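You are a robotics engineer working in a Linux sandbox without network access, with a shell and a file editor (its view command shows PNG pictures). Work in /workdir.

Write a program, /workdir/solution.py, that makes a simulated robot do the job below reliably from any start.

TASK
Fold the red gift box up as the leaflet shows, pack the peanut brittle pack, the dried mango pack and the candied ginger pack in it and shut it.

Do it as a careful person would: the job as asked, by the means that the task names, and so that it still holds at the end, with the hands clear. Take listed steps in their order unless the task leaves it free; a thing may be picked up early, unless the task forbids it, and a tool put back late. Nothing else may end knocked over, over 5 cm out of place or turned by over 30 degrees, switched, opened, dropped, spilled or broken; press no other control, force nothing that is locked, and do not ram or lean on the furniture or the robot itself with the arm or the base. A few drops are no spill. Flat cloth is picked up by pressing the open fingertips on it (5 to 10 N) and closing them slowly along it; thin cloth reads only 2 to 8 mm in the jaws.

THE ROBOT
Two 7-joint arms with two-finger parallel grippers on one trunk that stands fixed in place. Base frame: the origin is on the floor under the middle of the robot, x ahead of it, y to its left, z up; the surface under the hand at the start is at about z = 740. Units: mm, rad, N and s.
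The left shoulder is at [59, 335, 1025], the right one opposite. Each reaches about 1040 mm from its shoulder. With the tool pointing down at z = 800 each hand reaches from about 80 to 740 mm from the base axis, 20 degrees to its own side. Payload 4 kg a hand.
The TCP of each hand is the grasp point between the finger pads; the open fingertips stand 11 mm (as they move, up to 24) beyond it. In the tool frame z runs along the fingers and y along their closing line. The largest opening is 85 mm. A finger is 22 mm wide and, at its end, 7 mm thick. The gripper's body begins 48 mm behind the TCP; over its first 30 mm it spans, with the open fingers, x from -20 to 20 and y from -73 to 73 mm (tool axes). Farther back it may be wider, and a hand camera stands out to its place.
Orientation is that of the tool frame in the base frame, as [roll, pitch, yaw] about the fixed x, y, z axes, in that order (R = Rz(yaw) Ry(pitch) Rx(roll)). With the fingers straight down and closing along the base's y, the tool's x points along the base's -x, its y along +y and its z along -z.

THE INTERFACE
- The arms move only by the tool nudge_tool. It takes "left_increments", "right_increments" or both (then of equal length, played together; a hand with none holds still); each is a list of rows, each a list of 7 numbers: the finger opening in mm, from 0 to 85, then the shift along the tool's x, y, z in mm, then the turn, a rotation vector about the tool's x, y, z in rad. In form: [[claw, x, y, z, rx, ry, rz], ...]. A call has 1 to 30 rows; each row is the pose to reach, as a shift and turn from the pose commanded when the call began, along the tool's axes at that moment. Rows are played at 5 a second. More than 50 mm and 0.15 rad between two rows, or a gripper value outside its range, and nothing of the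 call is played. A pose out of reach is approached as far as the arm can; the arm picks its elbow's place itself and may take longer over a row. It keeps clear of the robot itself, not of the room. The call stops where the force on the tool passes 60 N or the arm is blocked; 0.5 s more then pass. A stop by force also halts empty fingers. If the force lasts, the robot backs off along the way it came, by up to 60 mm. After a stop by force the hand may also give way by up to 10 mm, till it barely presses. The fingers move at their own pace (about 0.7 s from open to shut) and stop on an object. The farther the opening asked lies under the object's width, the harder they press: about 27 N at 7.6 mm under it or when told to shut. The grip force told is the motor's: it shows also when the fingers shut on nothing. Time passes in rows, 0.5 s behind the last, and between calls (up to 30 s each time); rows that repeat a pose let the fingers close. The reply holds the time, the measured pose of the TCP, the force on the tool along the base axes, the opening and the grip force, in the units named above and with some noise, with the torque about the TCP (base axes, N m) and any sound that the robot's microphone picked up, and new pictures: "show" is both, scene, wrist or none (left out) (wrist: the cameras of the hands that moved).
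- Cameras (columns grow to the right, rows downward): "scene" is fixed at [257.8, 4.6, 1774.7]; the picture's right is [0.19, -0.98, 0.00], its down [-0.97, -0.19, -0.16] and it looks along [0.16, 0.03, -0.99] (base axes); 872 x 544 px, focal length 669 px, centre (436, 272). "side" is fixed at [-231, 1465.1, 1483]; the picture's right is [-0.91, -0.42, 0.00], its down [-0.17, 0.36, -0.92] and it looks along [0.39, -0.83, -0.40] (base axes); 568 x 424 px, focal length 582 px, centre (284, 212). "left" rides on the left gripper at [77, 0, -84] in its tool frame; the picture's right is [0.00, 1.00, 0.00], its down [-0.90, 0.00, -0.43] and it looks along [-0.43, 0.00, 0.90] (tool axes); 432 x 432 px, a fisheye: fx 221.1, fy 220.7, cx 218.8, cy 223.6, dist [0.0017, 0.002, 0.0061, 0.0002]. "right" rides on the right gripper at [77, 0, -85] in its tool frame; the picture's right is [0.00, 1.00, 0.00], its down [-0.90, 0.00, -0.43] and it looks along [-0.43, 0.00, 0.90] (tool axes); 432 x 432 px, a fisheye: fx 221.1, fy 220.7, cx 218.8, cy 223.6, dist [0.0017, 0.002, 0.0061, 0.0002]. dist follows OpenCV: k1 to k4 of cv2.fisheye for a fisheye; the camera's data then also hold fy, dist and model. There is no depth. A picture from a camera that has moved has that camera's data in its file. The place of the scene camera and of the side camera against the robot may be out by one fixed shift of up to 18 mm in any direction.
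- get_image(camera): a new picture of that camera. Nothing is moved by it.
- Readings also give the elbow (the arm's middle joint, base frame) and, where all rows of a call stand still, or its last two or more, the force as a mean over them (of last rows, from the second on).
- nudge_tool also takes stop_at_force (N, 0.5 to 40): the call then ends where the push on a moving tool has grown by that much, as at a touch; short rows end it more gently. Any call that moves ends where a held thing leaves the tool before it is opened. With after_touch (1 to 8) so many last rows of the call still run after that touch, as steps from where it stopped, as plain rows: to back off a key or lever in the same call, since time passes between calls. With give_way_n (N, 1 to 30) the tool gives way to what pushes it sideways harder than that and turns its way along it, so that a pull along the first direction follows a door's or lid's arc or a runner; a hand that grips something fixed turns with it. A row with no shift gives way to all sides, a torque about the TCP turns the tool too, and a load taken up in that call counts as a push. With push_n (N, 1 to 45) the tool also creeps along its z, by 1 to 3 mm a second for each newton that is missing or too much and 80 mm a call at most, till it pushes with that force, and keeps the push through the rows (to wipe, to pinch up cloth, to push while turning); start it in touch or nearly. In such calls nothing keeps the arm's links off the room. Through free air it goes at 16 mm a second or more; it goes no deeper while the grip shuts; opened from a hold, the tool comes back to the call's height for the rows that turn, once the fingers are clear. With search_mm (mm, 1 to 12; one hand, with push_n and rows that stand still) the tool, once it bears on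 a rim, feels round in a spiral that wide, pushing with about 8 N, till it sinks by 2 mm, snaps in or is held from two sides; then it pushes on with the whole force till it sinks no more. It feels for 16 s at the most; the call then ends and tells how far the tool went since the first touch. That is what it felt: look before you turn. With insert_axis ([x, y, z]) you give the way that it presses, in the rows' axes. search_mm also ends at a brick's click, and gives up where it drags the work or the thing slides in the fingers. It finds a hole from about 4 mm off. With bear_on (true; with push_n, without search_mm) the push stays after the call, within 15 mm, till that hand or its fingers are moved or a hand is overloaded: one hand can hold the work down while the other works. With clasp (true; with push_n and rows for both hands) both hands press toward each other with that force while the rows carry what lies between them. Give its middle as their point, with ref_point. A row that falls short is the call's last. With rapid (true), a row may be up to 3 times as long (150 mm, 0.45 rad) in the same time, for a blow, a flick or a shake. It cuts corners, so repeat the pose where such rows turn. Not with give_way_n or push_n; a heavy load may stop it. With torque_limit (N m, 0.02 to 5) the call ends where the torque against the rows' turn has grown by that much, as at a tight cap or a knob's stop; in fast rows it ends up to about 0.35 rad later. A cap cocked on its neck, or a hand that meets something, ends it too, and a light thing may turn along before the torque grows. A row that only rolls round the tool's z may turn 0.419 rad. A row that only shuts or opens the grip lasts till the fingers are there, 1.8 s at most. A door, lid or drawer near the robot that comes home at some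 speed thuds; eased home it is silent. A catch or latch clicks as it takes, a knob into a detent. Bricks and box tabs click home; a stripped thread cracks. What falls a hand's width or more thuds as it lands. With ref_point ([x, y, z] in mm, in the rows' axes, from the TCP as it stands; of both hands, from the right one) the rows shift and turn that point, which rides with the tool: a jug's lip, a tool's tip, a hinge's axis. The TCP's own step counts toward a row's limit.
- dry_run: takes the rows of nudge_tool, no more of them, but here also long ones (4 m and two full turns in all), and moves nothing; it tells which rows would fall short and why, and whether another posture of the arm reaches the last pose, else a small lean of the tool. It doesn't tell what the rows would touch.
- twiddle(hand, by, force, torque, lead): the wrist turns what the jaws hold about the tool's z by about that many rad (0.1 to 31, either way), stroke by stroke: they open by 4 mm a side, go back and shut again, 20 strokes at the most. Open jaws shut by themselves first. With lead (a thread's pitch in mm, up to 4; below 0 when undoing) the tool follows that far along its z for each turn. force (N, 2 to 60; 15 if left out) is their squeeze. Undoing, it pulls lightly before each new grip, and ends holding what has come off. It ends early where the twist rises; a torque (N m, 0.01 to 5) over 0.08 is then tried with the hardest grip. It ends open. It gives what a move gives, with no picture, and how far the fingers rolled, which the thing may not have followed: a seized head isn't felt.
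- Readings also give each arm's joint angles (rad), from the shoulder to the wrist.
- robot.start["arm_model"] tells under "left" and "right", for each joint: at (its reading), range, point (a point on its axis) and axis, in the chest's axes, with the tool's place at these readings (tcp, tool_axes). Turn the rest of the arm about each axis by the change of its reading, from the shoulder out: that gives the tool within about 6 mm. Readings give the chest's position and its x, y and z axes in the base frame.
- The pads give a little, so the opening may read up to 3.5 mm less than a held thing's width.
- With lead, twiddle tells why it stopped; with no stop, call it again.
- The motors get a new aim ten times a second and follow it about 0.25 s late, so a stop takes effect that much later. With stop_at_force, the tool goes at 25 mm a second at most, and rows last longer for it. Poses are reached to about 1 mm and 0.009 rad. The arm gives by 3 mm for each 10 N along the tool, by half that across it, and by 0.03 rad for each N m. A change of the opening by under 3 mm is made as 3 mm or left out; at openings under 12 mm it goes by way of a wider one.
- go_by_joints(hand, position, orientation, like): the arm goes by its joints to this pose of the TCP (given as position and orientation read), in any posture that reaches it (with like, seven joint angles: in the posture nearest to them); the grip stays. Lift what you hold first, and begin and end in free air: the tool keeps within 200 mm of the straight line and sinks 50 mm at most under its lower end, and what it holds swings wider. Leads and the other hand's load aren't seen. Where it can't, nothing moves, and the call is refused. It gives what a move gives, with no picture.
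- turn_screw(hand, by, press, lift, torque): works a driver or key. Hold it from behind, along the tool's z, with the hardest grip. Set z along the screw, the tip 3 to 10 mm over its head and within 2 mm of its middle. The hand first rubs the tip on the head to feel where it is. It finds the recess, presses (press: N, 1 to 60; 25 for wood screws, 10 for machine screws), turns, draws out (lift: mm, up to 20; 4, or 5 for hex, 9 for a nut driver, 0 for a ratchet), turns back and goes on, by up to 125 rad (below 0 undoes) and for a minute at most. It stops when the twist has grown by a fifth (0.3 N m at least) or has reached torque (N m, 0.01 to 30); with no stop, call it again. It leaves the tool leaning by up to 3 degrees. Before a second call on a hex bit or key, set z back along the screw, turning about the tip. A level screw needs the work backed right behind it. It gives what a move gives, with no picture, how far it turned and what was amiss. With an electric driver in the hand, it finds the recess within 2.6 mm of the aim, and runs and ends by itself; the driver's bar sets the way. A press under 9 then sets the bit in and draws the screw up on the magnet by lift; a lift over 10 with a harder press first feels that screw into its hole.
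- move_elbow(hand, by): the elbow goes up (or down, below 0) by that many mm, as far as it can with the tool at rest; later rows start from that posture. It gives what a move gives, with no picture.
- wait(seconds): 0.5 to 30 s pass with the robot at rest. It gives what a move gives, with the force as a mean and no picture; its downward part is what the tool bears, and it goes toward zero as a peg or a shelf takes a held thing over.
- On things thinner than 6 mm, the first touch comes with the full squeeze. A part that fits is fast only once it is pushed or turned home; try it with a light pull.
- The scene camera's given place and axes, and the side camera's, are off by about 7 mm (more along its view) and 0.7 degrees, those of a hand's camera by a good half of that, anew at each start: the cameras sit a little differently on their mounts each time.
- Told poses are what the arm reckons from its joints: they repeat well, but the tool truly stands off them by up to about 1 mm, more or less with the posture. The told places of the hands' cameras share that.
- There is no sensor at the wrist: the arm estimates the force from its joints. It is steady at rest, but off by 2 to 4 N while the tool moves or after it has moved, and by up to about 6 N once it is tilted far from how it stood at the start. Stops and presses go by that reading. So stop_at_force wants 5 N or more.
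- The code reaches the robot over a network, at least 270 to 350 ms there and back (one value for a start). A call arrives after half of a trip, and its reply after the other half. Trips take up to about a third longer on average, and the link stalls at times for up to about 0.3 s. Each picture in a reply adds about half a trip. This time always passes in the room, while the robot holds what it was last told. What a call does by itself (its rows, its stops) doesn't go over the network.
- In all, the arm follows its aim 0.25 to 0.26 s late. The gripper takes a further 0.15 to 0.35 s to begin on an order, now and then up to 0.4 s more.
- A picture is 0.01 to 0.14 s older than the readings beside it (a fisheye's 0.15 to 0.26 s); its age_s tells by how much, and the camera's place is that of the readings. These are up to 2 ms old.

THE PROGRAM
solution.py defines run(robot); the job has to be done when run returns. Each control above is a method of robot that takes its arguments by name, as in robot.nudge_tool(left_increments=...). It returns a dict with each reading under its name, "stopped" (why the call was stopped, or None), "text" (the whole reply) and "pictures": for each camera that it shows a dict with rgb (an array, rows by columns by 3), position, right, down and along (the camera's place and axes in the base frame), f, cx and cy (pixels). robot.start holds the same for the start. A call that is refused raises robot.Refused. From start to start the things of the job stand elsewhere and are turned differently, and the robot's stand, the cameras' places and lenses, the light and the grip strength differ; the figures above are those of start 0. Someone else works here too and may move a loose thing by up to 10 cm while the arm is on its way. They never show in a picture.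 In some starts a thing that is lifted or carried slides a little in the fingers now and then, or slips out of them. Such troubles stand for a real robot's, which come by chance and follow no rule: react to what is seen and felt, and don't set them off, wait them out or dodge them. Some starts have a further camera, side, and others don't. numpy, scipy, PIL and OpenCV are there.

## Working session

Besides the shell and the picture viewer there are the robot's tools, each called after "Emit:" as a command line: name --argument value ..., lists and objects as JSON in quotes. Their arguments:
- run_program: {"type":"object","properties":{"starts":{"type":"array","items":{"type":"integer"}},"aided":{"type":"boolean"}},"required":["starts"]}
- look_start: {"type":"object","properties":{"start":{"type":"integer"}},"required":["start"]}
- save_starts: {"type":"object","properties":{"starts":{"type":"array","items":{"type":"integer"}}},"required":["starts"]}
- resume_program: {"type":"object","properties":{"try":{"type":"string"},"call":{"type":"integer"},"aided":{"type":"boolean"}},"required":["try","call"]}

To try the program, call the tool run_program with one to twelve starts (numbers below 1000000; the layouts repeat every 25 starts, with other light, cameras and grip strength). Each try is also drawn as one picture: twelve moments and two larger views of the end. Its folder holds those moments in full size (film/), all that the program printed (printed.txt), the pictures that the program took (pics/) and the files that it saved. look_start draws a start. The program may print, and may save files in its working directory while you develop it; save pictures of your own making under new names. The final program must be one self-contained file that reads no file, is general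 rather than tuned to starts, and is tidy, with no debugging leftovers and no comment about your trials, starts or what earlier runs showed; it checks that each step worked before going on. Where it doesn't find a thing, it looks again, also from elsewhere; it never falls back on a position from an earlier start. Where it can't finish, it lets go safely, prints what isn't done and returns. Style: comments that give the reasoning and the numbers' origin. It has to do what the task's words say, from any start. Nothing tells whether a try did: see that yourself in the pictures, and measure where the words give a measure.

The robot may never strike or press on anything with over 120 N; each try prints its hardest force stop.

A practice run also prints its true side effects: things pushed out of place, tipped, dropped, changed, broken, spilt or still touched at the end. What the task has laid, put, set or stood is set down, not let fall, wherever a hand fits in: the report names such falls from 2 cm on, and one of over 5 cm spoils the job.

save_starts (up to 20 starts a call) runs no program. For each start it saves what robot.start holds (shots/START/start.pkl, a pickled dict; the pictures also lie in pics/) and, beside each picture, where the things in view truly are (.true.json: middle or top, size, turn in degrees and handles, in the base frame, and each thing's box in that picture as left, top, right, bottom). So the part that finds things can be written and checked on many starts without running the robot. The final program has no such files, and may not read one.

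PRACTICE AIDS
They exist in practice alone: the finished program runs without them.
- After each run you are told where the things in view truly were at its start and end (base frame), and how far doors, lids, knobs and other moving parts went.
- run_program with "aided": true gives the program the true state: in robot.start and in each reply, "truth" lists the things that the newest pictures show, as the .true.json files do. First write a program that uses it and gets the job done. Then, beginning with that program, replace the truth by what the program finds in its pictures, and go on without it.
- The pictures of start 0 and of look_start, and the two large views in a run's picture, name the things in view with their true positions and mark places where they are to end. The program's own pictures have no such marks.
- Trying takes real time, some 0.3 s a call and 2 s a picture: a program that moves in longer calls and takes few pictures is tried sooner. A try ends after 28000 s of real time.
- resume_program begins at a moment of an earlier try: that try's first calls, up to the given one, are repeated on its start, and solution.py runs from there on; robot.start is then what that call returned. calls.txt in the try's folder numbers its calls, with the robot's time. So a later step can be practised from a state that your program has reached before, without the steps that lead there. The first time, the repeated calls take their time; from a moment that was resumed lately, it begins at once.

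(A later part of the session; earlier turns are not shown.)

```bash
cd /workdir && cat scratch/mock.py; sed -n 1,420p solution.py
```

```text
"""kinematic stand-in: catches Python errors and row-limit violations"""
import sys,os,pickle,numpy as np
os.makedirs('/tmp/mock_start2',exist_ok=True); os.chdir('/tmp/mock_start2')
for f in ('log.txt','dbg.txt'):
    if os.path.exists(f): os.remove(f)
G={}; exec(compile(open('/workdir/solution.py').read().replace("RESUME=(","RESUME=None and ("),'solution.py','exec'),G); Rot=G['Rotation']
S=int(sys.argv[1]) if len(sys.argv)>1 else 2
D=pickle.load(open(f'/workdir/runs/031_start{S}/data.pkl','rb')); pics=[d for d in D if d['cam']!='scene']
REC=[]
class R:
    class Refused(Exception): pass
    def __init__(s):
        s.p={'left':np.array([480,250,1020.]),'right':np.array([520,-140,1020.])}; s.R={h:G['attitude'](180,(0,0)) for h in s.p}; s.w={h:85 for h in s.p}; s.t=0; s.k=0; s.start=s.reply(); s.worst={}
    def reply(s,**k):
        r=dict(stopped=None,text='heard: click, click',clock=s.t,**k)
        for h in s.p: r.update({h+'_position':s.p[h].tolist(),h+'_orientation':Rot.from_matrix(s.R[h]).as_euler('xyz').tolist(),h+'_opening':42 if s.w[h]==39 else max(s.w[h],3),h+'_contact_force':[0,0,0],h+'_grasp_force':10,h+'_joint angles':[0,.3,(s.k%7==0)*2.5,2,0,1,0],h+'_elbow':[0,0,0]})
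        return r
    def nudge_tool(s,**k):
        n=[len(k[h+'_increments']) for h in s.p if h+'_increments' in k]; assert len(set(n))==1 and 1<=n[0]<=30,n
        for h in s.p:
            last=np.zeros(7); rows=k.get(h+'_increments')
            if not rows: continue
            for r in map(np.array,rows):
                assert 0<=r[0]<=85 and np.linalg.norm(r[1:4]-last[1:4])<=50 and (Rot.from_rotvec(last[4:]).inv()*Rot.from_rotvec(r[4:])).magnitude()<=0.15,(r,last); last=r
                w=s.p[h]+s.R[h]@r[1:4]-309*(s.R[h]@Rot.from_rotvec(r[4:]).as_matrix())[:,2]; sp=G['spare_reach'](h,w)
                if sp<0:
                    f=sys._getframe(); st=[]
                    while f: st.append(f.f_code.co_name); f=f.f_back
                    key=(h,*[x for x in st if x not in("nudge_tool","g","go","move","step","act")][:3],tuple((w/100).round().astype(int).tolist())); s.worst[key]=min(s.worst.get(key,0),round(sp))
            s.p[h]=s.p[h]+s.R[h]@last[1:4]; s.R[h]=s.R[h]@Rot.from_rotvec(last[4:]).as_matrix(); s.w[h]=last[0]
        REC.append((n[0],np.r_[s.p["left"],s.p["right"],s.w["left"],s.w["right"]],np.concatenate([np.ravel(k[h+"_increments"]) for h in s.p if h+"_increments" in k]))); s.t+=n[0]/5+0.9; return s.reply()
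    def go_by_joints(s,hand,position,orientation,like): s.p[hand]=np.array(position); s.R[hand]=Rot.from_euler('xyz',orientation).as_matrix(); s.t+=6; return s.reply()
    def move_elbow(s,hand,by): s.t+=2; return s.reply()
    def wait(s,seconds): s.t+=seconds; return s.reply()
    def get_image(s,camera): s.k+=1; s.t+=0.5; return s.reply(pictures={camera:pics[min(s.k-1,8)]['pic']})
def look(s,*o,views=None):
    if o: s.box.angles.update(o[0])
    return 0
G['_look']=look; G['Workplace'].lag=lambda s,h:np.array([0,0,9.])
if '_slide' not in G: G['Workplace'].look=look
W=G['Packing']; real=G['find_packs']; state=dict(done=0,k=0); over=W.views_over; carry=W.carry
def views_over(s,h,spot): state['job']=s; state['h']=h; return over(s,h,spot)
def carry2(s,*a): carry(s,*a); state['done']+=1
def find(views):
    if 'job' not in state: return real(views)
    j=state['job']; P=G['Pack']; T=[t for t in pics[8]['truth'] if 'pack' in t['name']]
    out=[P(j.box.to_room((x,-4,23)),j.box.pose[2]+90) for x in ([],[46],[46,-14],[49,7,-53])[state['done']]] if state['h']=='left' else [P(np.add(t['centre'],[0,0,10]),t['yaw']) for t in T[state['done']:]]
    for p in out: p.score=0.9
    G['Pack'].fitted=lambda s,v:(setattr(s,'score',0.9),s)[1]
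    return out
G['find_tumbled']=lambda *a:[]; W.views_over=views_over; W.carry=carry2; G['find_packs']=find
r=R(); G['run'](r)
if os.path.exists('log.txt'): print(''.join(l for l in open('log.txt') if not l.startswith((' c','slid','  TEXT','  .'))))
print('t',r.t,r.worst)
len(sys.argv)>2 and pickle.dump(REC,open(sys.argv[2],'wb'))
"""Folds the red gift box, packs the three packs into it and shuts it. Units: mm, N, degrees.

The box is a model of hinged panels whose outline is fitted to the hand cameras' pictures. That gives
its place and the angle of every crease, so each fold is aimed by a look, checked by another, and
done again if it has not taken. One hand pins the card while the other folds it.
"""
import re
from contextlib import suppress

import cv2
import numpy as np
from scipy.optimize import least_squares
from scipy.spatial.transform import Rotation

HANDS = ('left', 'right')
TABLE = 740.0                     # height of the table top, as given with the robot
UP = np.array([0.0, 0.0, 1.0])


class Upset(Exception):
    """A move was stopped or things are not as they were seen: look again and begin the step anew."""


class Failed(Exception):
    """A step did not work, even when it was tried again."""


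def sin(angle):
    return np.sin(np.radians(angle))


def cos(angle):
    return np.cos(np.radians(angle))


def turn(axis, angle):
    return Rotation.from_rotvec(np.radians(angle) * np.asarray(axis, float)).as_matrix()


def wrap(angle, period=360):
    return (angle + period / 2) % period - period / 2


# ---------------------------------------------------------------------------- the card
# Box frame: origin on the table under the middle of the base, x away from the robot, y toward
# the front wall (the lid lies at -y). The sizes are measured on the flat blank; it is 3 thick
# and bends about its mid-plane.
SKIN = 1.5
BASE_X, BASE_Y = 91.5, 74.1       # from the base's middle to the creases of the sides and of the walls
WALL, LID, WING, FLAP = 48.1, 137.9, 40, 39       # from each panel's crease to its other end
RIM_Y = BASE_Y - 3.5              # the middle of the finished front wall, which is double
FACE_Y = BASE_Y + SKIN + 0.9      # just clear of its outer face


def both_halves(half):
    """Outline of a panel that is symmetric in x, from its corners at x > 0."""
    return half + [(-x, y) for x, y in half[::-1]]


# name: parent, a point of its crease, the direction in which it lies from there, convex outline
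PANELS = {
    'base': (None, None, None, both_halves([(91.5, -74.1), (91.5, 74.1)])),
    'front wall': ('base', (0, 74.1), (0, 1), both_halves([(92.5, 74.1), (92.5, 122.2)])),
    'wall top': ('front wall', (0, 122.2), (0, 1), both_halves([(88.5, 122.2), (88.5, 129.2)])),
    'inner wall': ('wall top', (0, 129.2), (0, 1), both_halves([(88.5, 129.2), (85.5, 175.5)])),
    'back wall': ('base', (0, -74.1), (0, -1), both_halves([(92.5, -122.2), (92.5, -74.1)])),
    'lid': ('back wall', (0, -122.2), (0, -1), both_halves([(87.5, -260.1), (87.5, -122.2)])),
    'flap': ('lid', (0, -260.1), (0, -1), both_halves([(70, -299), (82, -260.1)])),
}
ENDS = {1: 'far', -1: 'near'}
for _sx, _end in ENDS.items():
    for _name, _parent, _hinge, _out, _outline in (
            ('side', 'base', (91.5, 0), (1, 0), [(91.5, -70.8), (139.7, -70.8), (139.7, 70.8), (91.5, 70.8)]),
            ('front ear', _end + ' side', (0, 70.8), (0, 1),
             [(94.5, 70.8), (137.5, 70.8), (137.5, 111), (127, 131), (94.5, 131)]),
            ('back ear', _end + ' side', (0, -70.8), (0, -1),
             [(94.5, -126), (127, -126), (137.5, -106), (137.5, -70.8), (94.5, -70.8)]),
            ('wing', 'lid', (87, 0), (1, 0),
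             [(87, -252), (127, -238), (127, -172), (120, -155), (110, -140), (100, -131), (87, -128)])):
        PANELS[_end + ' ' + _name] = (_parent, (_sx * _hinge[0], _hinge[1]), (_sx * _out[0], _out[1]),
                                      [(_sx * x, y) for x, y in _outline])
CREASES = [name for name in PANELS if name != 'base']
# Extra corners along the last edge give every outline seven, so that all fit into one array.
OUTLINES = {name: np.r_[p[3][:-1], np.linspace(p[3][-1], p[3][0], 8 - len(p[3]), endpoint=False)]
            for name, p in PANELS.items()}


def folded(angles):
    """Corners of both faces of every panel in the box frame, with the creases at these angles."""
    place, faces = {None: (np.eye(3), np.zeros(3))}, []
    for name, (parent, hinge, out, _) in PANELS.items():
        rotation, shift = place[parent]
        if parent:
            x, y = out
            c, s = cos(angles[name]) - 1, sin(angles[name])
            bend = np.array([[1 + c * x * x, 0, -s * x], [0, 1 + c * y * y, -s * y], [s * x, s * y, 1 + c]])
            pivot = np.array([*hinge, SKIN])
            rotation, shift = rotation @ bend, shift + rotation @ (pivot - bend @ pivot)
        place[name] = rotation, shift
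        flat = OUTLINES[name] @ rotation[:, :2].T + shift
        faces += [flat, flat + 2 * SKIN * rotation[:, 2]]
    return np.array(faces)


# ---------------------------------------------------------------------------- seeing
class View:
    """A hand camera's picture, sorted into red card and green table."""

    def __init__(self, picture, mount):
        self.picture, self.mount = picture, mount      # mount: the camera's error, shared by its views
        self.rgb = picture['rgb'].astype(np.float32)
        # The cameras darken the darks; with 60 added, colour ratios are about the same in light and shade.
        r, g, b = np.moveaxis(cv2.GaussianBlur(self.rgb, (0, 0), 0.7) + 60, 2, 0)
        warm, blue = np.log(r / g), np.log(b / g)
        # The card has warm 0.45 to 0.85 and blue -0.2 to 0; the limits on blue shut out pink and orange things.
        self.red = (warm > 0.35) & (blue > -0.27) & (blue < 0.03)
        self.green = (warm < -0.06) & (blue < -0.03)
        if self.green.any():      # under a colour cast grey things pass too, but most of it is table
            self.green &= np.hypot(warm - np.median(warm[self.green]), blue - np.median(blue[self.green])) < 0.08
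        # The card's cut edges are brown.
        self.card = (cv2.dilate(self.red.astype(np.uint8), np.ones((13, 13))) > 0) & (warm > 0.05) & (blue < 0.03)
        # Whatever else is bright, and white to orange, may be a pack.
        self.wrapper = cv2.medianBlur(((warm > -0.04) & (r > 160) & ~self.red).astype(np.uint8), 5)
        self.speckled = self.wrapper & self.rough(np.log(b))
        self.edge = self.rays(self.edge_pixels(r - g))
        self.inside, self.outside = (self.rays(self.samples(mask)) for mask in (self.red, self.green))

    @staticmethod
    def rough(shade):
        """Where the shade varies by 1 % within a few pixels. In blue the wrappers do, but not the board or its edges."""
        fine = np.abs(cv2.GaussianBlur(shade, (0, 0), 0.7) - cv2.GaussianBlur(shade, (0, 0), 2.4)) > 0.01
        spread = cv2.dilate(cv2.medianBlur(fine.astype(np.uint8), 9), np.ones((7, 7)))
        return cv2.erode(spread, np.ones((13, 13)))   # the blurs reach 3 pixels beyond the thing

    def blot(self, packs):
        """Wipes these packs out of the masks, or they would pass for a part of their neighbour's outline."""
        for pack in packs:
            block = np.array([grid([-55, 0, 55], [-23, 23], z) for z in (0, -pack.HEIGHT)]).reshape(-1, 3)
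            hull = cv2.convexHull(self.pixels(block @ pack.axes.T + pack.top).round().astype(np.int32))
            for mask in (self.wrapper, self.speckled):
                cv2.fillConvexPoly(mask, hull, 0)
        return self

    def edge_pixels(self, signal):
        """Where card meets table: halfway between the two colours as they are close by."""
        middle, both = 0, True
        for mask in (self.card, self.green):
            core = cv2.erode(mask.astype(np.float32), np.ones((3, 3)))
            weight = cv2.blur(core, (9, 9))
            middle = middle + cv2.blur(signal * core, (9, 9)) / np.maximum(weight, 1e-3) / 2
            both = both & (weight > 0.1)
        level = np.where(both, signal - middle, np.nan)
        found = []
        for step, a, b in (((1, 0), level[:, :-1], level[:, 1:]), ((0, 1), level[:-1], level[1:])):
            v, u = np.nonzero(a * b < 0)
            found.append(np.c_[u, v] + np.outer(a[v, u] / (a[v, u] - b[v, u]), step))
        found = np.concatenate(found)
        return found[::len(found) // 400 + 1]

    @staticmethod
    def samples(mask, step=12):
        v, u = np.nonzero(cv2.erode(mask.astype(np.uint8), np.ones((7, 7)))[::step, ::step])
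        return np.c_[u, v] * float(step)

    def distort(self, angle):
        return angle * np.polyval([*self.picture['dist'][::-1], 1], angle ** 2)

    def rays(self, pixels):
        p = self.picture
        xy = (pixels - [p['cx'], p['cy']]) / [p['f'], p['fy']]
        radius, table = np.linalg.norm(xy, axis=1) + 1e-9, np.linspace(0, 1.6, 400)
        angle = np.interp(radius, self.distort(table), table)
        return np.c_[xy * (np.sin(angle) / radius)[:, None], np.cos(angle)]

    def to_camera(self, points):
        p = self.picture
        told = (points - p['position']) @ np.array([p['right'], p['down'], p['along']]).T
        return (told - self.mount[:3]) @ turn(self.mount[3:], 1)

    def pixels(self, points):
        p, c = self.picture, self.to_camera(points)
        radius = np.hypot(c[..., 0], c[..., 1]) + 1e-9
        scale = self.distort(np.arctan2(radius, c[..., 2])) / radius
        return c[..., :2] * scale[..., None] * [p['f'], p['fy']] + [p['cx'], p['cy']]

    def sample(self, image, points):
        """What image (as large as the picture) holds at a grid of points in the room."""
        return cv2.remap(image.astype(np.float32), self.pixels(points).astype(np.float32), None, cv2.INTER_LINEAR)

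    def off_outline(self, faces, rays):
        """How many pixels each ray passes outside (+) or inside (-) the outline of these faces."""
        corners = self.to_camera(faces)
        normals = np.cross(corners, np.roll(corners, -1, axis=1))
        normals /= np.linalg.norm(normals, axis=2, keepdims=True) + 1e-9
        normals *= -np.sign((normals[:, :1] * corners.mean(1, keepdims=True)).sum(2, keepdims=True))
        return (normals @ rays.T).max(1).min(0) * self.picture['f']

    def misfit(self, faces):
        """Edges must lie on the outline, red inside it and green outside."""
        off = self.off_outline(faces, np.concatenate([self.edge, self.inside, self.outside]))
        edge, red, green = np.split(off, np.cumsum([len(self.edge), len(self.inside)]))
        return np.r_[edge, np.maximum(red, 0), np.minimum(green, 0)]


class Box:
    """Where the box stands and how far each crease is bent."""

    def __init__(self, x, y, yaw, mirror=1, angles=None):
        # The blank is symmetric, so one with its lid to the left is taken as the mirror image.
        self.pose, self.mirror = np.array([x, y, yaw], float), mirror
        self.angles = dict(angles or dict.fromkeys(CREASES, 0.0))

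    def copy(self):
        return Box(*self.pose, self.mirror, self.angles)

    @property
    def axes(self):
        return turn(UP, self.pose[2]) * [1, self.mirror, 1]

    def to_room(self, points):
        return np.asarray(points, float) @ self.axes.T + [*self.pose[:2], TABLE]

    def from_room(self, points):
        return (np.asarray(points, float) - [*self.pose[:2], TABLE]) @ self.axes

    def misfit(self, views):
        faces = self.to_room(folded(self.angles))
        return np.concatenate([view.misfit(faces) for view in views])

    def cost(self, views):
        """Mean misfit, of which a wholly wrong sample gives 1."""
        return np.minimum(self.misfit(views) ** 2 / 9, 1).mean()

    def fitted(self, views, creases=(), mounts=(), scales=(8, 2, 0.7)):
        """A copy moved to match the views. The named creases and the given camera mounts are fitted too."""
        box = self.copy()
        first = np.concatenate([self.pose, [self.angles[c] for c in creases], np.zeros(6 * len(mounts))])
        # How far each value may be off beforehand; it only matters for what the views leave open.
        spread = np.concatenate([[5, 5, 3], [8] * len(creases), [1.5, 1.5, 1.5, 0.15, 0.15, 0.15] * len(mounts)])

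        def residuals(change, scale):
            values = first + change * spread
            box.pose = values[:3]
            box.angles.update(zip(creases, values[3:]))
            for mount, error in zip(mounts, values[3 + len(creases):].reshape(-1, 6)):
                mount[:] = error
            off = box.misfit(views)
            # Cauchy weights: stray red (the leaflet's drawings) and stray edges count for little.
            return np.r_[np.sign(off) * scale * np.sqrt(np.log1p((off / scale) ** 2)), change - 1]

        first, change = first - spread, np.ones(len(first))      # counting from 1 gives the solver a scale
        for scale in scales:
            change = least_squares(residuals, change, args=(scale,), method='lm', ftol=1e-3, diff_step=1e-3).x
        residuals(change, 1)
        return box


def on_plane(view, rays, height):
    """Where rays meet a level plane; those that point upward are left out."""
    origin = view.to_camera(np.zeros(3))
    axes = view.to_camera(np.eye(3)) - origin
    eye, directions = -axes @ origin, rays @ axes.T
    directions = directions[directions[:, 2] < -0.2]
    return eye + directions * ((height - eye[2]) / directions[:, 2:])


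def search_box(views, guesses):
    """The best fit to be had from these guesses, each laid over the red that the views show."""
    seen = np.concatenate([on_plane(view, view.edge, TABLE) for view in views])
    if len(seen) < 50:
        return None
    tries = []
    for guess in guesses:
        box = guess.copy()
        box.pose[:2] += seen[:, :2].mean(0) - box.to_room(folded(box.angles)).mean((0, 1))[:2]
        tries.append(box.fitted(views, scales=(20, 5)))
    return min(tries, key=lambda box: box.cost(views)).fitted(views)


def grid(xs, ys, z):
    return np.stack([*np.meshgrid(xs, ys, indexing='ij'), np.full((len(xs), len(ys)), z)], -1)


class TableMap:
    """How far each spot of the table is from its edges and from the things that stand on it."""
    CELL, XS, YS = 3, np.arange(100, 900, 3), np.arange(-700, 900, 3)

    def __init__(self, views, blank):
        cells = grid(self.XS, self.YS, TABLE)
        green = np.any([view.sample(view.green, cells) > 0.5 for view in views], axis=0).astype(np.uint8)
        under = np.zeros_like(green)
        for face in blank.to_room(folded(blank.angles)):
            cv2.fillConvexPoly(under, self.index(face)[:, ::-1].copy(), 1)
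        under = cv2.dilate(under, np.ones((5, 5)))
        _, parts = cv2.connectedComponents(cv2.morphologyEx(green | under, cv2.MORPH_OPEN, np.ones((5, 5))))
        free = parts == parts[tuple(self.index(blank.pose))]
        # The blank may overhang the near edge, so that edge is continued straight from where it shows.
        first = free.argmax(0)
        shows = free.any(0) & (under[first, np.arange(len(first))] == 0)
        self.edge = least_squares(lambda p: np.polyval(p, self.YS[shows]) - self.XS[first[shows]],
                                  [0, np.median(self.XS[first[shows]])], loss='cauchy', f_scale=3).x
        self.yaw = -np.degrees(np.arctan(self.edge[0]))
        free &= self.past_edge(cells) > -self.CELL / 2
        free = cv2.morphologyEx(free.astype(np.uint8), cv2.MORPH_CLOSE, np.ones((3, 3)))
        self.left_end = np.median([self.YS[np.nonzero(row)[0][-1]] for row in free if row.any()])
        inward, outward = (cv2.distanceTransform(m, cv2.DIST_L2, 5) for m in (free, 1 - free))
        self.room = (inward - outward) * self.CELL

    def past_edge(self, points):
        return points[..., 0] - np.polyval(self.edge, points[..., 1])

    def index(self, points):
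        cell = np.round((points[..., :2] - [self.XS[0], self.YS[0]]) / self.CELL).astype(np.int32)
        return np.clip(cell, 0, [len(self.XS) - 1, len(self.YS) - 1]).astype(np.int32)

    def clearance(self, points):
        cell = self.index(points)
        return self.room[cell[..., 0], cell[..., 1]]


def within(values, half):
    """1 inside +-half and 0 outside, with an edge about as soft as the pictures' edges."""
    return np.clip((half - np.abs(values)) / 2.5 + 0.5, 0, 1)


class Pack:
    """A pack, known by its white label. top: the middle of its top face; axes: length, width, up."""
    LENGTH, WIDTH, HEIGHT = 105, 42, 20       # all three packs measure the same
    FACE = grid(np.arange(-58, 58.1, 2), np.arange(-26, 26.1, 1), 0)

    def __init__(self, top, yaw, tilt=(0, 0)):
        self.top, self.yaw, self.tilt = np.array(top, float), yaw, np.array(tilt, float)
        self.score = self.paleness = 0

    @property
    def axes(self):
        return turn(UP, self.yaw) @ turn([*self.tilt, 0], 1)

    @property
    def rise(self):
        return self.top[2] - self.HEIGHT - TABLE

    @property
    def stacked(self):
        """Whether it lies higher than the board (8 thick) would explain: on another pack, or on a wall."""
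        return self.rise > 18

    def top_face(self):
        """Points all over its top, at most 7 apart."""
        points = grid(np.linspace(-0.5, 0.5, 16) * self.LENGTH, np.linspace(-0.5, 0.5, 7) * self.WIDTH, 0)
        return points.reshape(-1, 3) @ self.axes.T + self.top

    def clashes(self, other, view):
        """Two packs cannot take up the same room, nor show their middles at the same spot of a picture."""
        same_room = np.abs((self.top - other.top) @ other.axes) < [70, (self.WIDTH + other.WIDTH) / 2 - 10, 16]
        return same_room.all() or np.linalg.norm(view.pixels(self.top) - view.pixels(other.top)) < 12

    @classmethod
    def outline(cls, points, eye):
        """Which points of the top's plane show the pack, its sides included, to an eye in the pack's frame."""
        hits = [points + (points - eye) * depth / eye[2] for depth in np.linspace(0, cls.HEIGHT, 5)]
        return np.max([within(hit[..., 0], cls.LENGTH / 2) * within(hit[..., 1], cls.WIDTH / 2) for hit in hits], axis=0)

    @classmethod
    def parts(cls, points, eye=np.array([0, 0, 1e6])):
        """The wrapper, the label (55 long) and its two red stripes."""
        label = within(points[..., 0], 27.5) * within(points[..., 1], cls.WIDTH / 2)
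        return cls.outline(points, eye), label, label * within(np.abs(points[..., 1]) - 17.3, 1.6)

    def image(self, view):
        return view.rgb

    def explain(self, view):
        """The colours of the ground and of each part that match the view best, and what they leave over."""
        axes = self.axes
        seen = view.sample(self.image(view), self.FACE @ axes.T + self.top).reshape(self.FACE[..., 0].size, -1)
        parts = [part.ravel() for part in self.parts(self.FACE, (view.picture['position'] - self.top) @ axes)]
        parts = np.array([np.ones(len(seen)), *parts]).T
        steps = np.linalg.lstsq(parts, seen, rcond=None)[0]
        grain = 6 * np.sqrt(seen.size)                # so that a plain area counts as unexplained
        left_over = np.r_[(seen - parts @ steps).ravel(), grain]
        return steps.cumsum(0), left_over / np.hypot(np.linalg.norm(seen - seen.mean(0)), grain)

    def misfit(self, views):
        return np.concatenate([self.explain(view)[1] for view in views])

    def correlation(self, views):
        return np.sqrt(max(1 - (self.misfit(views) ** 2).sum() / len(views), 0))

    def looks_right(self, views):
        ground, wrapper, label, stripes = np.log(np.maximum(self.explain(views[-1])[0], 0) + 8)
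        self.paleness = wrapper[1] - label[1]
        white = np.ptp(label) < 0.45 and label[0] > label[1] - 0.11 and label[2] > ground[2] + 0.15
        yellow = wrapper[0] - wrapper[2] > label[0] - label[2] and wrapper[0] > label[0] - 0.6
        striped = stripes[0] - stripes[1] > label[0] - label[1] + 0.04 and stripes[0] > label[0] - 0.6
        # A patchwork of card and table can have the same mean colours.
        bare = views[-1].sample(views[-1].red | views[-1].green, self.top_face()[None]).mean()
        return white and yellow and striped and bare < 0.35

    def fitted(self, views):
        """A copy that matches the views best. Its score is the correlation, or 0 if the colours are wrong."""
        def moved(change):
            change = change - 10                      # counting from 10 gives the solver a scale
            return type(self)(self.top + change[:3], self.yaw + change[3], self.tilt + change[4:])

        def residuals(change):
            # Most packs lie flat, so a tilt has to be borne out by the pictures.
            return np.r_[moved(change).misfit(views), 0.015 * moved(change).tilt]

        pack = moved(least_squares(residuals, np.full(6, 10.0), diff_step=0.04, ftol=1e-3, max_nfev=25).x)
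        pack.score = pack.correlation(views) * pack.looks_right(views)
        return pack

    def refitted(self, views):
        """A stripe can be matched to the wrong edge, which spoils the height. So the fit is begun anew along
        the last view's line of sight: on the table, on the board (8 thick), on another pack and on the box's walls."""
        sight = self.top - views[-1].picture['position']
        guesses = [type(self)(self.top + sight * (TABLE + self.HEIGHT + rise - self.top[2]) / sight[2], self.yaw)
                   for rise in (2, 8, 25, 50)]
        return max((guess.fitted(views) for guess in [self, *guesses]), key=lambda pack: pack.score)
```

```bash
cd /workdir && sed -i 's/^def find(views):/def find(views,*a):/; s/if .job. not in state: return real(views)/if "job" not in state: return real(views,*a)/' scratch/mock.py && python3 scratch/mock.py 2 2>&1 | tail -20; sed -n 420,800p solution.py
```

```text
t 707.3999999999996 {}
        return max((guess.fitted(views) for guess in [self, *guesses]), key=lambda pack: pack.score)


class UpsideDown(Pack):
    """A pack that has slipped and fallen so that it shows no label. It is known by its outline."""
    FACE = grid(np.arange(-64, 64.1, 2), np.arange(-40, 40.1, 2), 0)

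    @classmethod
    def parts(cls, points, eye):
        return [cls.outline(points, eye)]

    @staticmethod
    def mask(view):
        return view.wrapper

    def image(self, view):
        return cv2.blur(self.mask(view) * np.float32(255), (3, 3))

    def looks_right(self, views):
        return all(self.explain(view)[0][1] > 180 for view in views)


class OnEdge(UpsideDown):
    """A pack that has fallen on one of its long sides. So it still fits under the lid."""
    WIDTH, HEIGHT = 20, 42


class OnEdgeOnBoard(OnEdge):
    """The board has a wrapper's colour, so there the outline is that of the speckles."""

    @staticmethod
    def mask(view):
        return view.speckled


def find_packs(views, allowed=lambda points: True):
    """All packs that the last view shows; the other views serve to tell how high they lie.
    allowed(points): where they may be."""
    view, cell = views[-1], 2.0
    below = on_plane(view, np.array([[0, -0.2, 0.98]]), TABLE)[0]
    span = min(1.3 * (view.picture['position'][2] - TABLE), 360)
    cells = grid(*(np.arange(c - span, c + span, cell) for c in below[:2]), TABLE + 26)
    plan = view.sample(view.rgb[..., 2], cells)       # the labels stand out most in blue
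    patch = grid(*[np.arange(-56, 57, cell)] * 2, 0)
    yaws, scores = np.arange(-90, 90, 7.5), []
    for yaw in yaws:
        points = patch @ turn(UP, yaw)
        mask = ((np.abs(points[..., 0]) < 50) & (np.abs(points[..., 1]) < 28)).astype(np.float32)
        wanted = np.tensordot([0.45, 0.55, -0.45], Pack.parts(points), 1).astype(np.float32)
        wanted = mask * (wanted - wanted[mask > 0].mean())
        mean, square, product = (cv2.filter2D(image, -1, kernel / mask.sum()) for image, kernel in
                                 ((plan, mask), (plan ** 2, mask), (plan, wanted / wanted[mask > 0].std())))
        scores.append(product / np.sqrt(np.maximum(square - mean ** 2, 0) + 100))     # 100: ignore plain areas
    best, which, packs = np.max(scores, axis=0) * allowed(cells), np.argmax(scores, axis=0), []
    for _ in range(8):
        at = np.unravel_index(best.argmax(), best.shape)
        if best[at] < 0.45:
            break
        best[np.linalg.norm(cells - cells[at], axis=2) < 30] = 0
        # Along the line of sight the pack may lie on the table, on the board or on another pack.
        sight, yaw = cells[at] - view.picture['position'], yaws[which[at]]
        guesses = [Pack(cells[at] + sight * rise / sight[2] + turn(UP, yaw) @ [shift, 0, 0], yaw)
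                   for rise in range(-6, 37, 6) for shift in (-20, 0, 20)]
        pack = min(guesses, key=lambda guess: (guess.misfit(views) ** 2).sum()).fitted(views)
        if pack.score > 0.45 or pack.stacked and pack.correlation(views) > 0.45:
            pack = pack.refitted(views)
        # Packs score 0.7 to 0.95, but 0.15 less with other packs for a background.
        if pack.score > (0.52 if pack.stacked else 0.6) and -10 < pack.rise < 70 and allowed(pack.top):
            packs.append(pack)
    return unclashed(packs, view)


def unclashed(packs, view, known=()):
    kept = []
    for pack in sorted(packs, key=lambda pack: -pack.score):
        if not any(pack.clashes(other, view) for other in [*known, *kept]):
            kept.append(pack)
    return kept


def find_tumbled(views, allowed, kinds=(OnEdge, UpsideDown)):
    """Packs that show no label, the likeliest first."""
    below = on_plane(views[-1], np.array([[0, -0.2, 0.98]]), TABLE)[0]
    cells = grid(*(np.arange(c - 250, c + 250, 2.0) for c in below[:2]), TABLE + 28)
    plan = np.min([view.sample(kinds[0].mask(view), cells) for view in views], axis=0) * allowed(cells)
    # Opening by 14 mm takes away the card's cut edges.
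    count, parts = cv2.connectedComponents(cv2.morphologyEx((plan > 0.5).astype(np.uint8), cv2.MORPH_OPEN, np.ones((7, 7))))
    packs = []
    for part in range(1, count):
        points = cells[parts == part][:, :2]
        if 250 < len(points) < 2000:                  # at 4 mm2 a cell, its faces cover 525 and 1100
            length = np.linalg.svd(points - points.mean(0), full_matrices=False)[2][0]
            fits = [kind([*points.mean(0), TABLE + kind.HEIGHT + 2], np.degrees(np.arctan2(*length[::-1]))).fitted(views)
                    for kind in kinds]
            fits = [fit for fit in fits if fit.score > 0.6 and fit.rise > -8 and fit.top[2] < TABLE + 58 and allowed(fit.top)]
            packs += sorted(fits, key=lambda fit: -fit.score)[:1]
    return sorted(packs, key=lambda pack: -pack.score)


def find_board(*views):
    """The middle of the packs as they lie together on their board, or None. Look-alikes stand alone."""
    packs = [pack for pack in find_packs(views) if pack.score > 0.6]
    groups = [[other for other in packs if np.linalg.norm(other.top - pack.top) < 175
               and abs(wrap(other.yaw - pack.yaw, 180)) < 25] for pack in packs]
    group = max(groups, key=lambda group: sum(pack.score for pack in group), default=[])
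    return np.mean([pack.top for pack in group], axis=0) if len(group) > 1 else None


# ---------------------------------------------------------------------------- moving
# A pose is [x, y, z, heading, lean x, lean y, opening]: the fingers point down with the camera
# toward the heading, then the back of the hand is leant over by the lean.
TIP = 6.5                         # half the thickness of the shut fingers at their ends
STIFFNESS = 1.6                   # N/mm with which the arm holds the fingertips sideways
SHOULDERS = {'left': np.array([59, 335, 1025]), 'right': np.array([59, -335, 1025])}


def attitude(heading, lean):
    c, s = cos(heading), sin(heading)
    return turn([-lean[1], lean[0], 0], 1) @ np.array([[c, s, 0], [s, -c, 0], [0, 0, -1]])


def tip_pose(tip, heading=0, lean=(0, 0), opening=0, aside=0):
    """The pose that has the fingertips' middle, or a point aside of it on the closing line, at tip."""
    beyond = np.interp(opening, [0, 20, 45, 65, 85], [24, 23.5, 21, 17, 11])     # the tips swing out past the TCP as they shut
    return np.r_[tip - attitude(heading, lean) @ [0, aside, beyond], heading, lean, opening]


def raised(pose, by):
    return pose + [0, 0, by, 0, 0, 0, 0]


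def spare_reach(hand, wrists):
    """How far the wrist's centre is inside the shell that the elbow's range lets it reach: 243 to 730 from the shoulder."""
    distance = np.linalg.norm(wrists - SHOULDERS[hand], axis=-1)
    return np.minimum(distance - 243, 730 - distance)


class Arms:
    """Plays ways of poses on both arms and keeps what the robot last reported."""

    def __init__(self, robot):
        self.robot, self.reply, self.clicks = robot, robot.start, 0
        self.mounts = {hand: np.zeros(6) for hand in HANDS}
        self.aim = {hand: np.zeros(7) for hand in HANDS}
        self.aim = {hand: self.measured(hand) for hand in HANDS}

    def measured(self, hand):
        axes = Rotation.from_euler('xyz', self.reply[hand + '_orientation']).as_matrix()
        back, heading = -axes[:, 2], self.aim[hand][3]
        lean = back[:2] / (np.hypot(*back[:2]) + 1e-9) * np.degrees(np.arccos(min(back[2], 1)))
        camera = turn([-lean[1], lean[0], 0], -1) @ axes[:, 0]
        heading += wrap(np.degrees(np.arctan2(camera[1], camera[0])) - heading)
        return np.r_[self.reply[hand + '_position'], heading, lean, np.clip(self.reply[hand + '_opening'], 0, 85)]

    def force(self, hand):
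        return np.array(self.reply[hand + '_contact_force'], float)

    def view(self, hand):
        return View(self.robot.get_image(camera=hand)['pictures'][hand], self.mounts[hand])

    def wait(self, seconds):
        self.reply = self.robot.wait(seconds=seconds)

    def unwind(self, hand, position):
        """Goes to heading 0 by the joints, elbow up: from there the wrist can roll 140 either way."""
        pose = np.r_[position, 0, 0, 0, self.aim[hand][6]]
        self.reply = self.robot.go_by_joints(
            hand=hand, position=pose[:3].tolist(), like=[0, 0.4, 0, 1.5, 0, 1.3, 0],
            orientation=Rotation.from_matrix(attitude(0, (0, 0))).as_euler('xyz').tolist())
        self.aim[hand] = pose

    def untangle(self, hand, limit):
        """Row by row the elbow wanders off, which shows in joints 3 and 5. If the shoulder or the wrist then
        passes through straight, it flips and a joint runs to its end. Unwinding on the spot cures both."""
        _, shoulder, upper_arm, _, forearm, wrist, _ = self.reply[hand + '_joint angles']
        if max(abs(upper_arm), abs(forearm)) > limit or min(shoulder, wrist) < -0.3:
            with suppress(self.robot.Refused):
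                self.unwind(hand, self.aim[hand][:3])
                self.wait(0.5)

    def raise_elbow(self, hand):
        with suppress(self.robot.Refused):
            self.reply = self.robot.move_elbow(hand=hand, by=200)

    def path(self, hand, way, step):
        """The way cut into rows of at most step mm and 8 degrees (a row may have 50 and 8.6)."""
        path = [self.aim[hand]]
        for goal in way:
            change = goal - path[-1]
            count = max(np.linalg.norm(change[:3]) / step, (abs(change[3]) + np.hypot(*change[4:6])) / 8, 1)
            path += [np.r_[pose[:6], goal[6]] for pose in np.linspace(path[-1], goal, int(count + 1.999))[1:]]
        return path[1:]

    def rows(self, hand, path):
        aim = self.aim[hand]
        back = attitude(aim[3], aim[4:6]).T
        return [np.r_[pose[6], back @ (pose[:3] - aim[:3]),
                      Rotation.from_matrix(back @ attitude(pose[3], pose[4:6])).as_rotvec()].tolist() for pose in path]

    def go(self, ways, step=45, carrying=False, **options):
        """Moves the hands along their ways together. A stop raises Upset."""
        hitches = 0
        while any(ways.values()):
            paths = {hand: self.path(hand, way, step) for hand, way in ways.items() if way}
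            # At 8 degrees a row, 20 rows stay under the half turn that a rotation vector can tell.
            turning = any(abs(pose[3] - self.aim[hand][3]) > 160 for hand in paths for pose in paths[hand][:30])
            count = min(max(map(len, paths.values())), 20 if turning else 30)
            played = {hand: (path + path[-1:] * count)[:count] for hand, path in paths.items()}
            self.reply = self.robot.nudge_tool(
                **{hand + '_increments': self.rows(hand, path) for hand, path in played.items()}, **options)
            stopped, text = self.reply['stopped'], self.reply['text']
            self.clicks += text.count('click')
            # Card that slides off a pad is reported like a lost load, and a row that falls short ends
            # its call too. In both cases the way goes on from the next row.
            slid = not carrying and re.search(r'row (\d+).*held thing left', stopped or '')
            hitch = slid or re.search(r'out of reach.*?row (\d+)', text)
            count, hitches = (int(hitch.group(1)), hitches + 1) if hitch else (count, hitches)
            ways = {}
            for hand in HANDS:
                path = paths.get(hand, [self.aim[hand]])
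                self.aim[hand], ways[hand] = path[:count][-1].copy(), path[count:] or path[-1:] * bool(slid)
                # A stop makes the measured pose the commanded one, for a hand that stood still too.
                if stopped or hand + ' hand out of reach' in text:
                    self.aim[hand][:6] = self.measured(hand)[:6]
            if stopped and not slid or hitches > 8:
                raise Upset(stopped or 'the way is out of reach')

    def move(self, hand, way, **options):
        self.go({hand: way}, **options)

    def settle(self):
        """In free air a hand must be where it is aimed; if it is not, the aim has been lost track of."""
        for hand in HANDS:
            if np.abs(self.measured(hand) - self.aim[hand])[:6].max() > 2.5:
                self.aim[hand][:6] = self.measured(hand)[:6]

    def lift_off(self, height, hands=HANDS):
        """Takes the load off the hands where they stand, lets go of any card and raises them straight up."""
        ways = {}
        for hand in hands:
            pose = self.measured(hand)
            pinches = pose[6] > self.aim[hand][6] + 1.5
            pose[6] = min(pose[6] + 25, 85) if pinches else self.aim[hand][6]
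            rise = max(height - pose[2], 45 * pinches)
            if rise > 0:
                ways[hand] = [pose] * (5 if pinches else 0) + [raised(pose, 6), raised(pose, rise)]
                if hand == 'left' and pose[5] > 0:    # leant toward the room's wall, it rights itself on the way
                    ways[hand][-1][5] /= 2
        self.go(ways)


# ---------------------------------------------------------------------------- the job
def along(angle):
    return np.array([cos(angle), sin(angle)])


def on_inner_wall(wall, curl, radius, off=0):
    """(y, z) at radius from the inner wall's crease and off its mid-plane, outward.
    wall: the front wall's angle; curl: that of its two top creases, 7 apart, together."""
    return ([BASE_Y, SKIN] + WALL * along(wall) + 7 * along(wall + curl / 2)
            + radius * along(wall + curl) + off * along(wall + curl - 90))


def on_lid(wall, lid, radius, off=0):
    """(y, z) at radius from the lid's crease and off its mid-plane, outward. wall: the back wall's angle."""
    return [-BASE_Y, SKIN] + (WALL * along(wall) + radius * along(wall + lid) + off * along(wall + lid - 90)) * [-1, 1]


class Workplace:
    """Knows where the box is, and has the moves that several steps share."""
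    # Spots in the box frame that must be free table: on the near side and at both ends a finger
    # slides in under the card's edge, on the far side the knuckles must stay off the leaflet.
    FREE = np.array([(-162, -25, 0), (-149, -192, 0), (0, 205, 0), (0, 270, 0), (90, 185, 0), (-90, 185, 0), (0, -335, 0),
                     (75, -310, 0), (-75, -310, 0), (190, 25, 0), (174, -192, 0), (172, 85, 0), (172, -85, 0)])
    UNDER = grid(np.arange(-100, 101, 50), np.arange(-290, 171, 46), 0).reshape(-1, 3)
    # The wrists' outermost places in the box frame, of the front hand and of the back hand.
    WRISTS = (np.array([(103, 147, 335), (-103, 147, 335), (35, 438, 260), (50, -34, 300), (-50, -34, 300)]),
              np.array([(-103, -147, 335), (-108, -90, 330), (155, -192, 330), (-155, -192, 330), (0, -335, 330),
                        (0, -150, 520), (0, -460, 290)]))

    def __init__(self, robot):
        self.arms = Arms(robot)
        self.box = self.table = self.board = self.front = self.back = None

    def at(self, tip, heading=0, lean=(0, 0), opening=0, toward=(0, 0), thick=0):
        """A pose from box-frame terms. With toward, it is the pad of the jaw on that side, or the point
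        thick behind it, that comes to tip."""
        flat = self.box.axes[:2, :2]
        heading, lean = self.box.pose[2] + self.box.mirror * heading, flat @ lean
        side = np.sign(attitude(heading, lean)[:2, 1] @ flat @ toward)
        return tip_pose(self.box.to_room(tip), heading, lean, opening, side * (opening / 2 + thick))

    def lag(self, hand):
        """How far the hand is held back from its aim, in the box frame."""
        return (self.arms.measured(hand) - self.arms.aim[hand])[:3] @ self.box.axes

    def survey(self):
        """Finds the blank, the table's free room and the packs, and calibrates the hand cameras on the blank."""
        arms = self.arms
        arms.lift_off(1070)                           # over the leaflet's top
        for hand, y in zip(HANDS, (300, -180)):
            arms.unwind(hand, (440, y, 1060))
        for x, y in ((440, 60), (440, 60), (360, 160), (520, -60)):
            arms.go({hand: [np.array([x, y + dy, 1060, 0, 0, 0, 85.0])] for hand, dy in zip(HANDS, (240, -240))})
            views = [arms.view(hand) for hand in HANDS]
            box = search_box(views, [Box(0, 0, yaw, mirror) for mirror in (1, -1) for yaw in (-60, -20, 20, 60)])
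            if box is None or box.cost(views) > 0.45:
                continue
            # Seen from three headings, a camera's own error cannot pass for a shift of the blank.
            middle = box.to_room((0, -60, 0))
            for z, heading in ((930, 90), (860, 0), (900, -90)):
                arms.go({hand: [np.array([middle[0] - 20, middle[1] + dy, z, heading, 0, 0, 85])]
                         for hand, dy in zip(HANDS, (190, -190))})
                views += [arms.view(hand) for hand in HANDS]
            box = box.fitted(views, mounts=list(arms.mounts.values()))
            if max(box.cost([view]) for view in views) < 0.2:     # else it was moved between the views
                box.pose[2] = wrap(box.pose[2])
                if abs(box.pose[2]) > 90:
                    box = Box(*box.pose[:2], wrap(box.pose[2], 180), -box.mirror)
                self.box, self.table = box, TableMap(views, box)
                self.front, self.back = HANDS[::box.mirror]
                self.board = find_board(views[3], views[1])
                return
            for mount in arms.mounts.values():
                mount[:] = 0
        raise Failed('the flat box was not found')

    def look(self, *outcomes, views=None):
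        """Fits the box to new pictures from both hands and returns how far it has moved.
        outcomes: crease angles that the last action may have left, the likeliest first."""
        views = views or [self.arms.view(hand) for hand in HANDS]
        guesses = [Box(*self.box.pose, self.box.mirror, {**self.box.angles, **outcome}) for outcome in (*outcomes, {})]
        creases = [name for name in CREASES if any(name in outcome for outcome in outcomes)]
        fits = [guess.fitted(views, creases) for guess in guesses]
        if min(fit.cost(views) for fit in fits) > 0.25:
            for guess in guesses:                     # it is not where it was
                turned = [Box(*guess.pose + [0, 0, by], guess.mirror, guess.angles) for by in (0, -30, 30)]
                found = search_box(views, turned)
                fits += [found.fitted(views, creases)] if found else []
        # A fold that is hidden in the outline fits either way; then the likelier outcome stands.
        # Only an ear can bend backward without going through the table.
        costs = [fit.cost(views) + 0.002 * k + 0.1 * any(fit.angles[name] < -20 for name in creases if 'ear' != name[-3:])
                 for k, fit in enumerate(fits)]
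        if min(costs) > 0.4:
            raise Upset('the box is not to be made out')
        before, self.box = self.box, fits[np.argmin(costs)]
        return np.abs(self.box.to_room(self.FREE) - before.to_room(self.FREE)).max()

    def check_unmoved(self):
        """A last look before the hands come down. From so close the fit is up to 5 off, so a shift that
        small counts only by a third; a somewhat larger one is followed."""
        known = self.box.pose
        shift = self.look()
        if shift > 15:
            raise Upset('the box was moved')
        if shift < 6:
            self.box.pose = (2 * known + self.box.pose) / 3

    def stand_back(self, height=190, spread=140, lean=0):
        """Both hands go up and to where their cameras see all of the box."""
        self.arms.lift_off(TABLE + height - 40)
        self.arms.go({self.front: [self.at((-60, spread, height), 0, (0, lean))] * 2,
                      self.back: [self.at((-60, -spread - 30, height), 0, (0, -lean))] * 2})
        self.arms.settle()

    def review(self, *outcomes, height=190):
        """Stands back and looks; if the box is not made out, once more from higher up."""
        self.stand_back(height)
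        for hand in HANDS:
            self.arms.untangle(hand, 2.2)
        try:
            self.look(*outcomes)
        except Upset:
            self.stand_back(300, 170)
            self.look(*outcomes)

    def slack(self, places, yaw):
        """By how many mm the box, set at each of these places, would have the room that the work needs."""
        axes, middles = Box(0, 0, yaw, self.box.mirror).axes, np.c_[places, [TABLE] * len(places)][:, None]
        room = [self.table.clearance(middles + np.r_[self.FREE, self.UNDER] @ axes.T),
                spare_reach(self.front, middles + self.WRISTS[0] @ axes.T),
```

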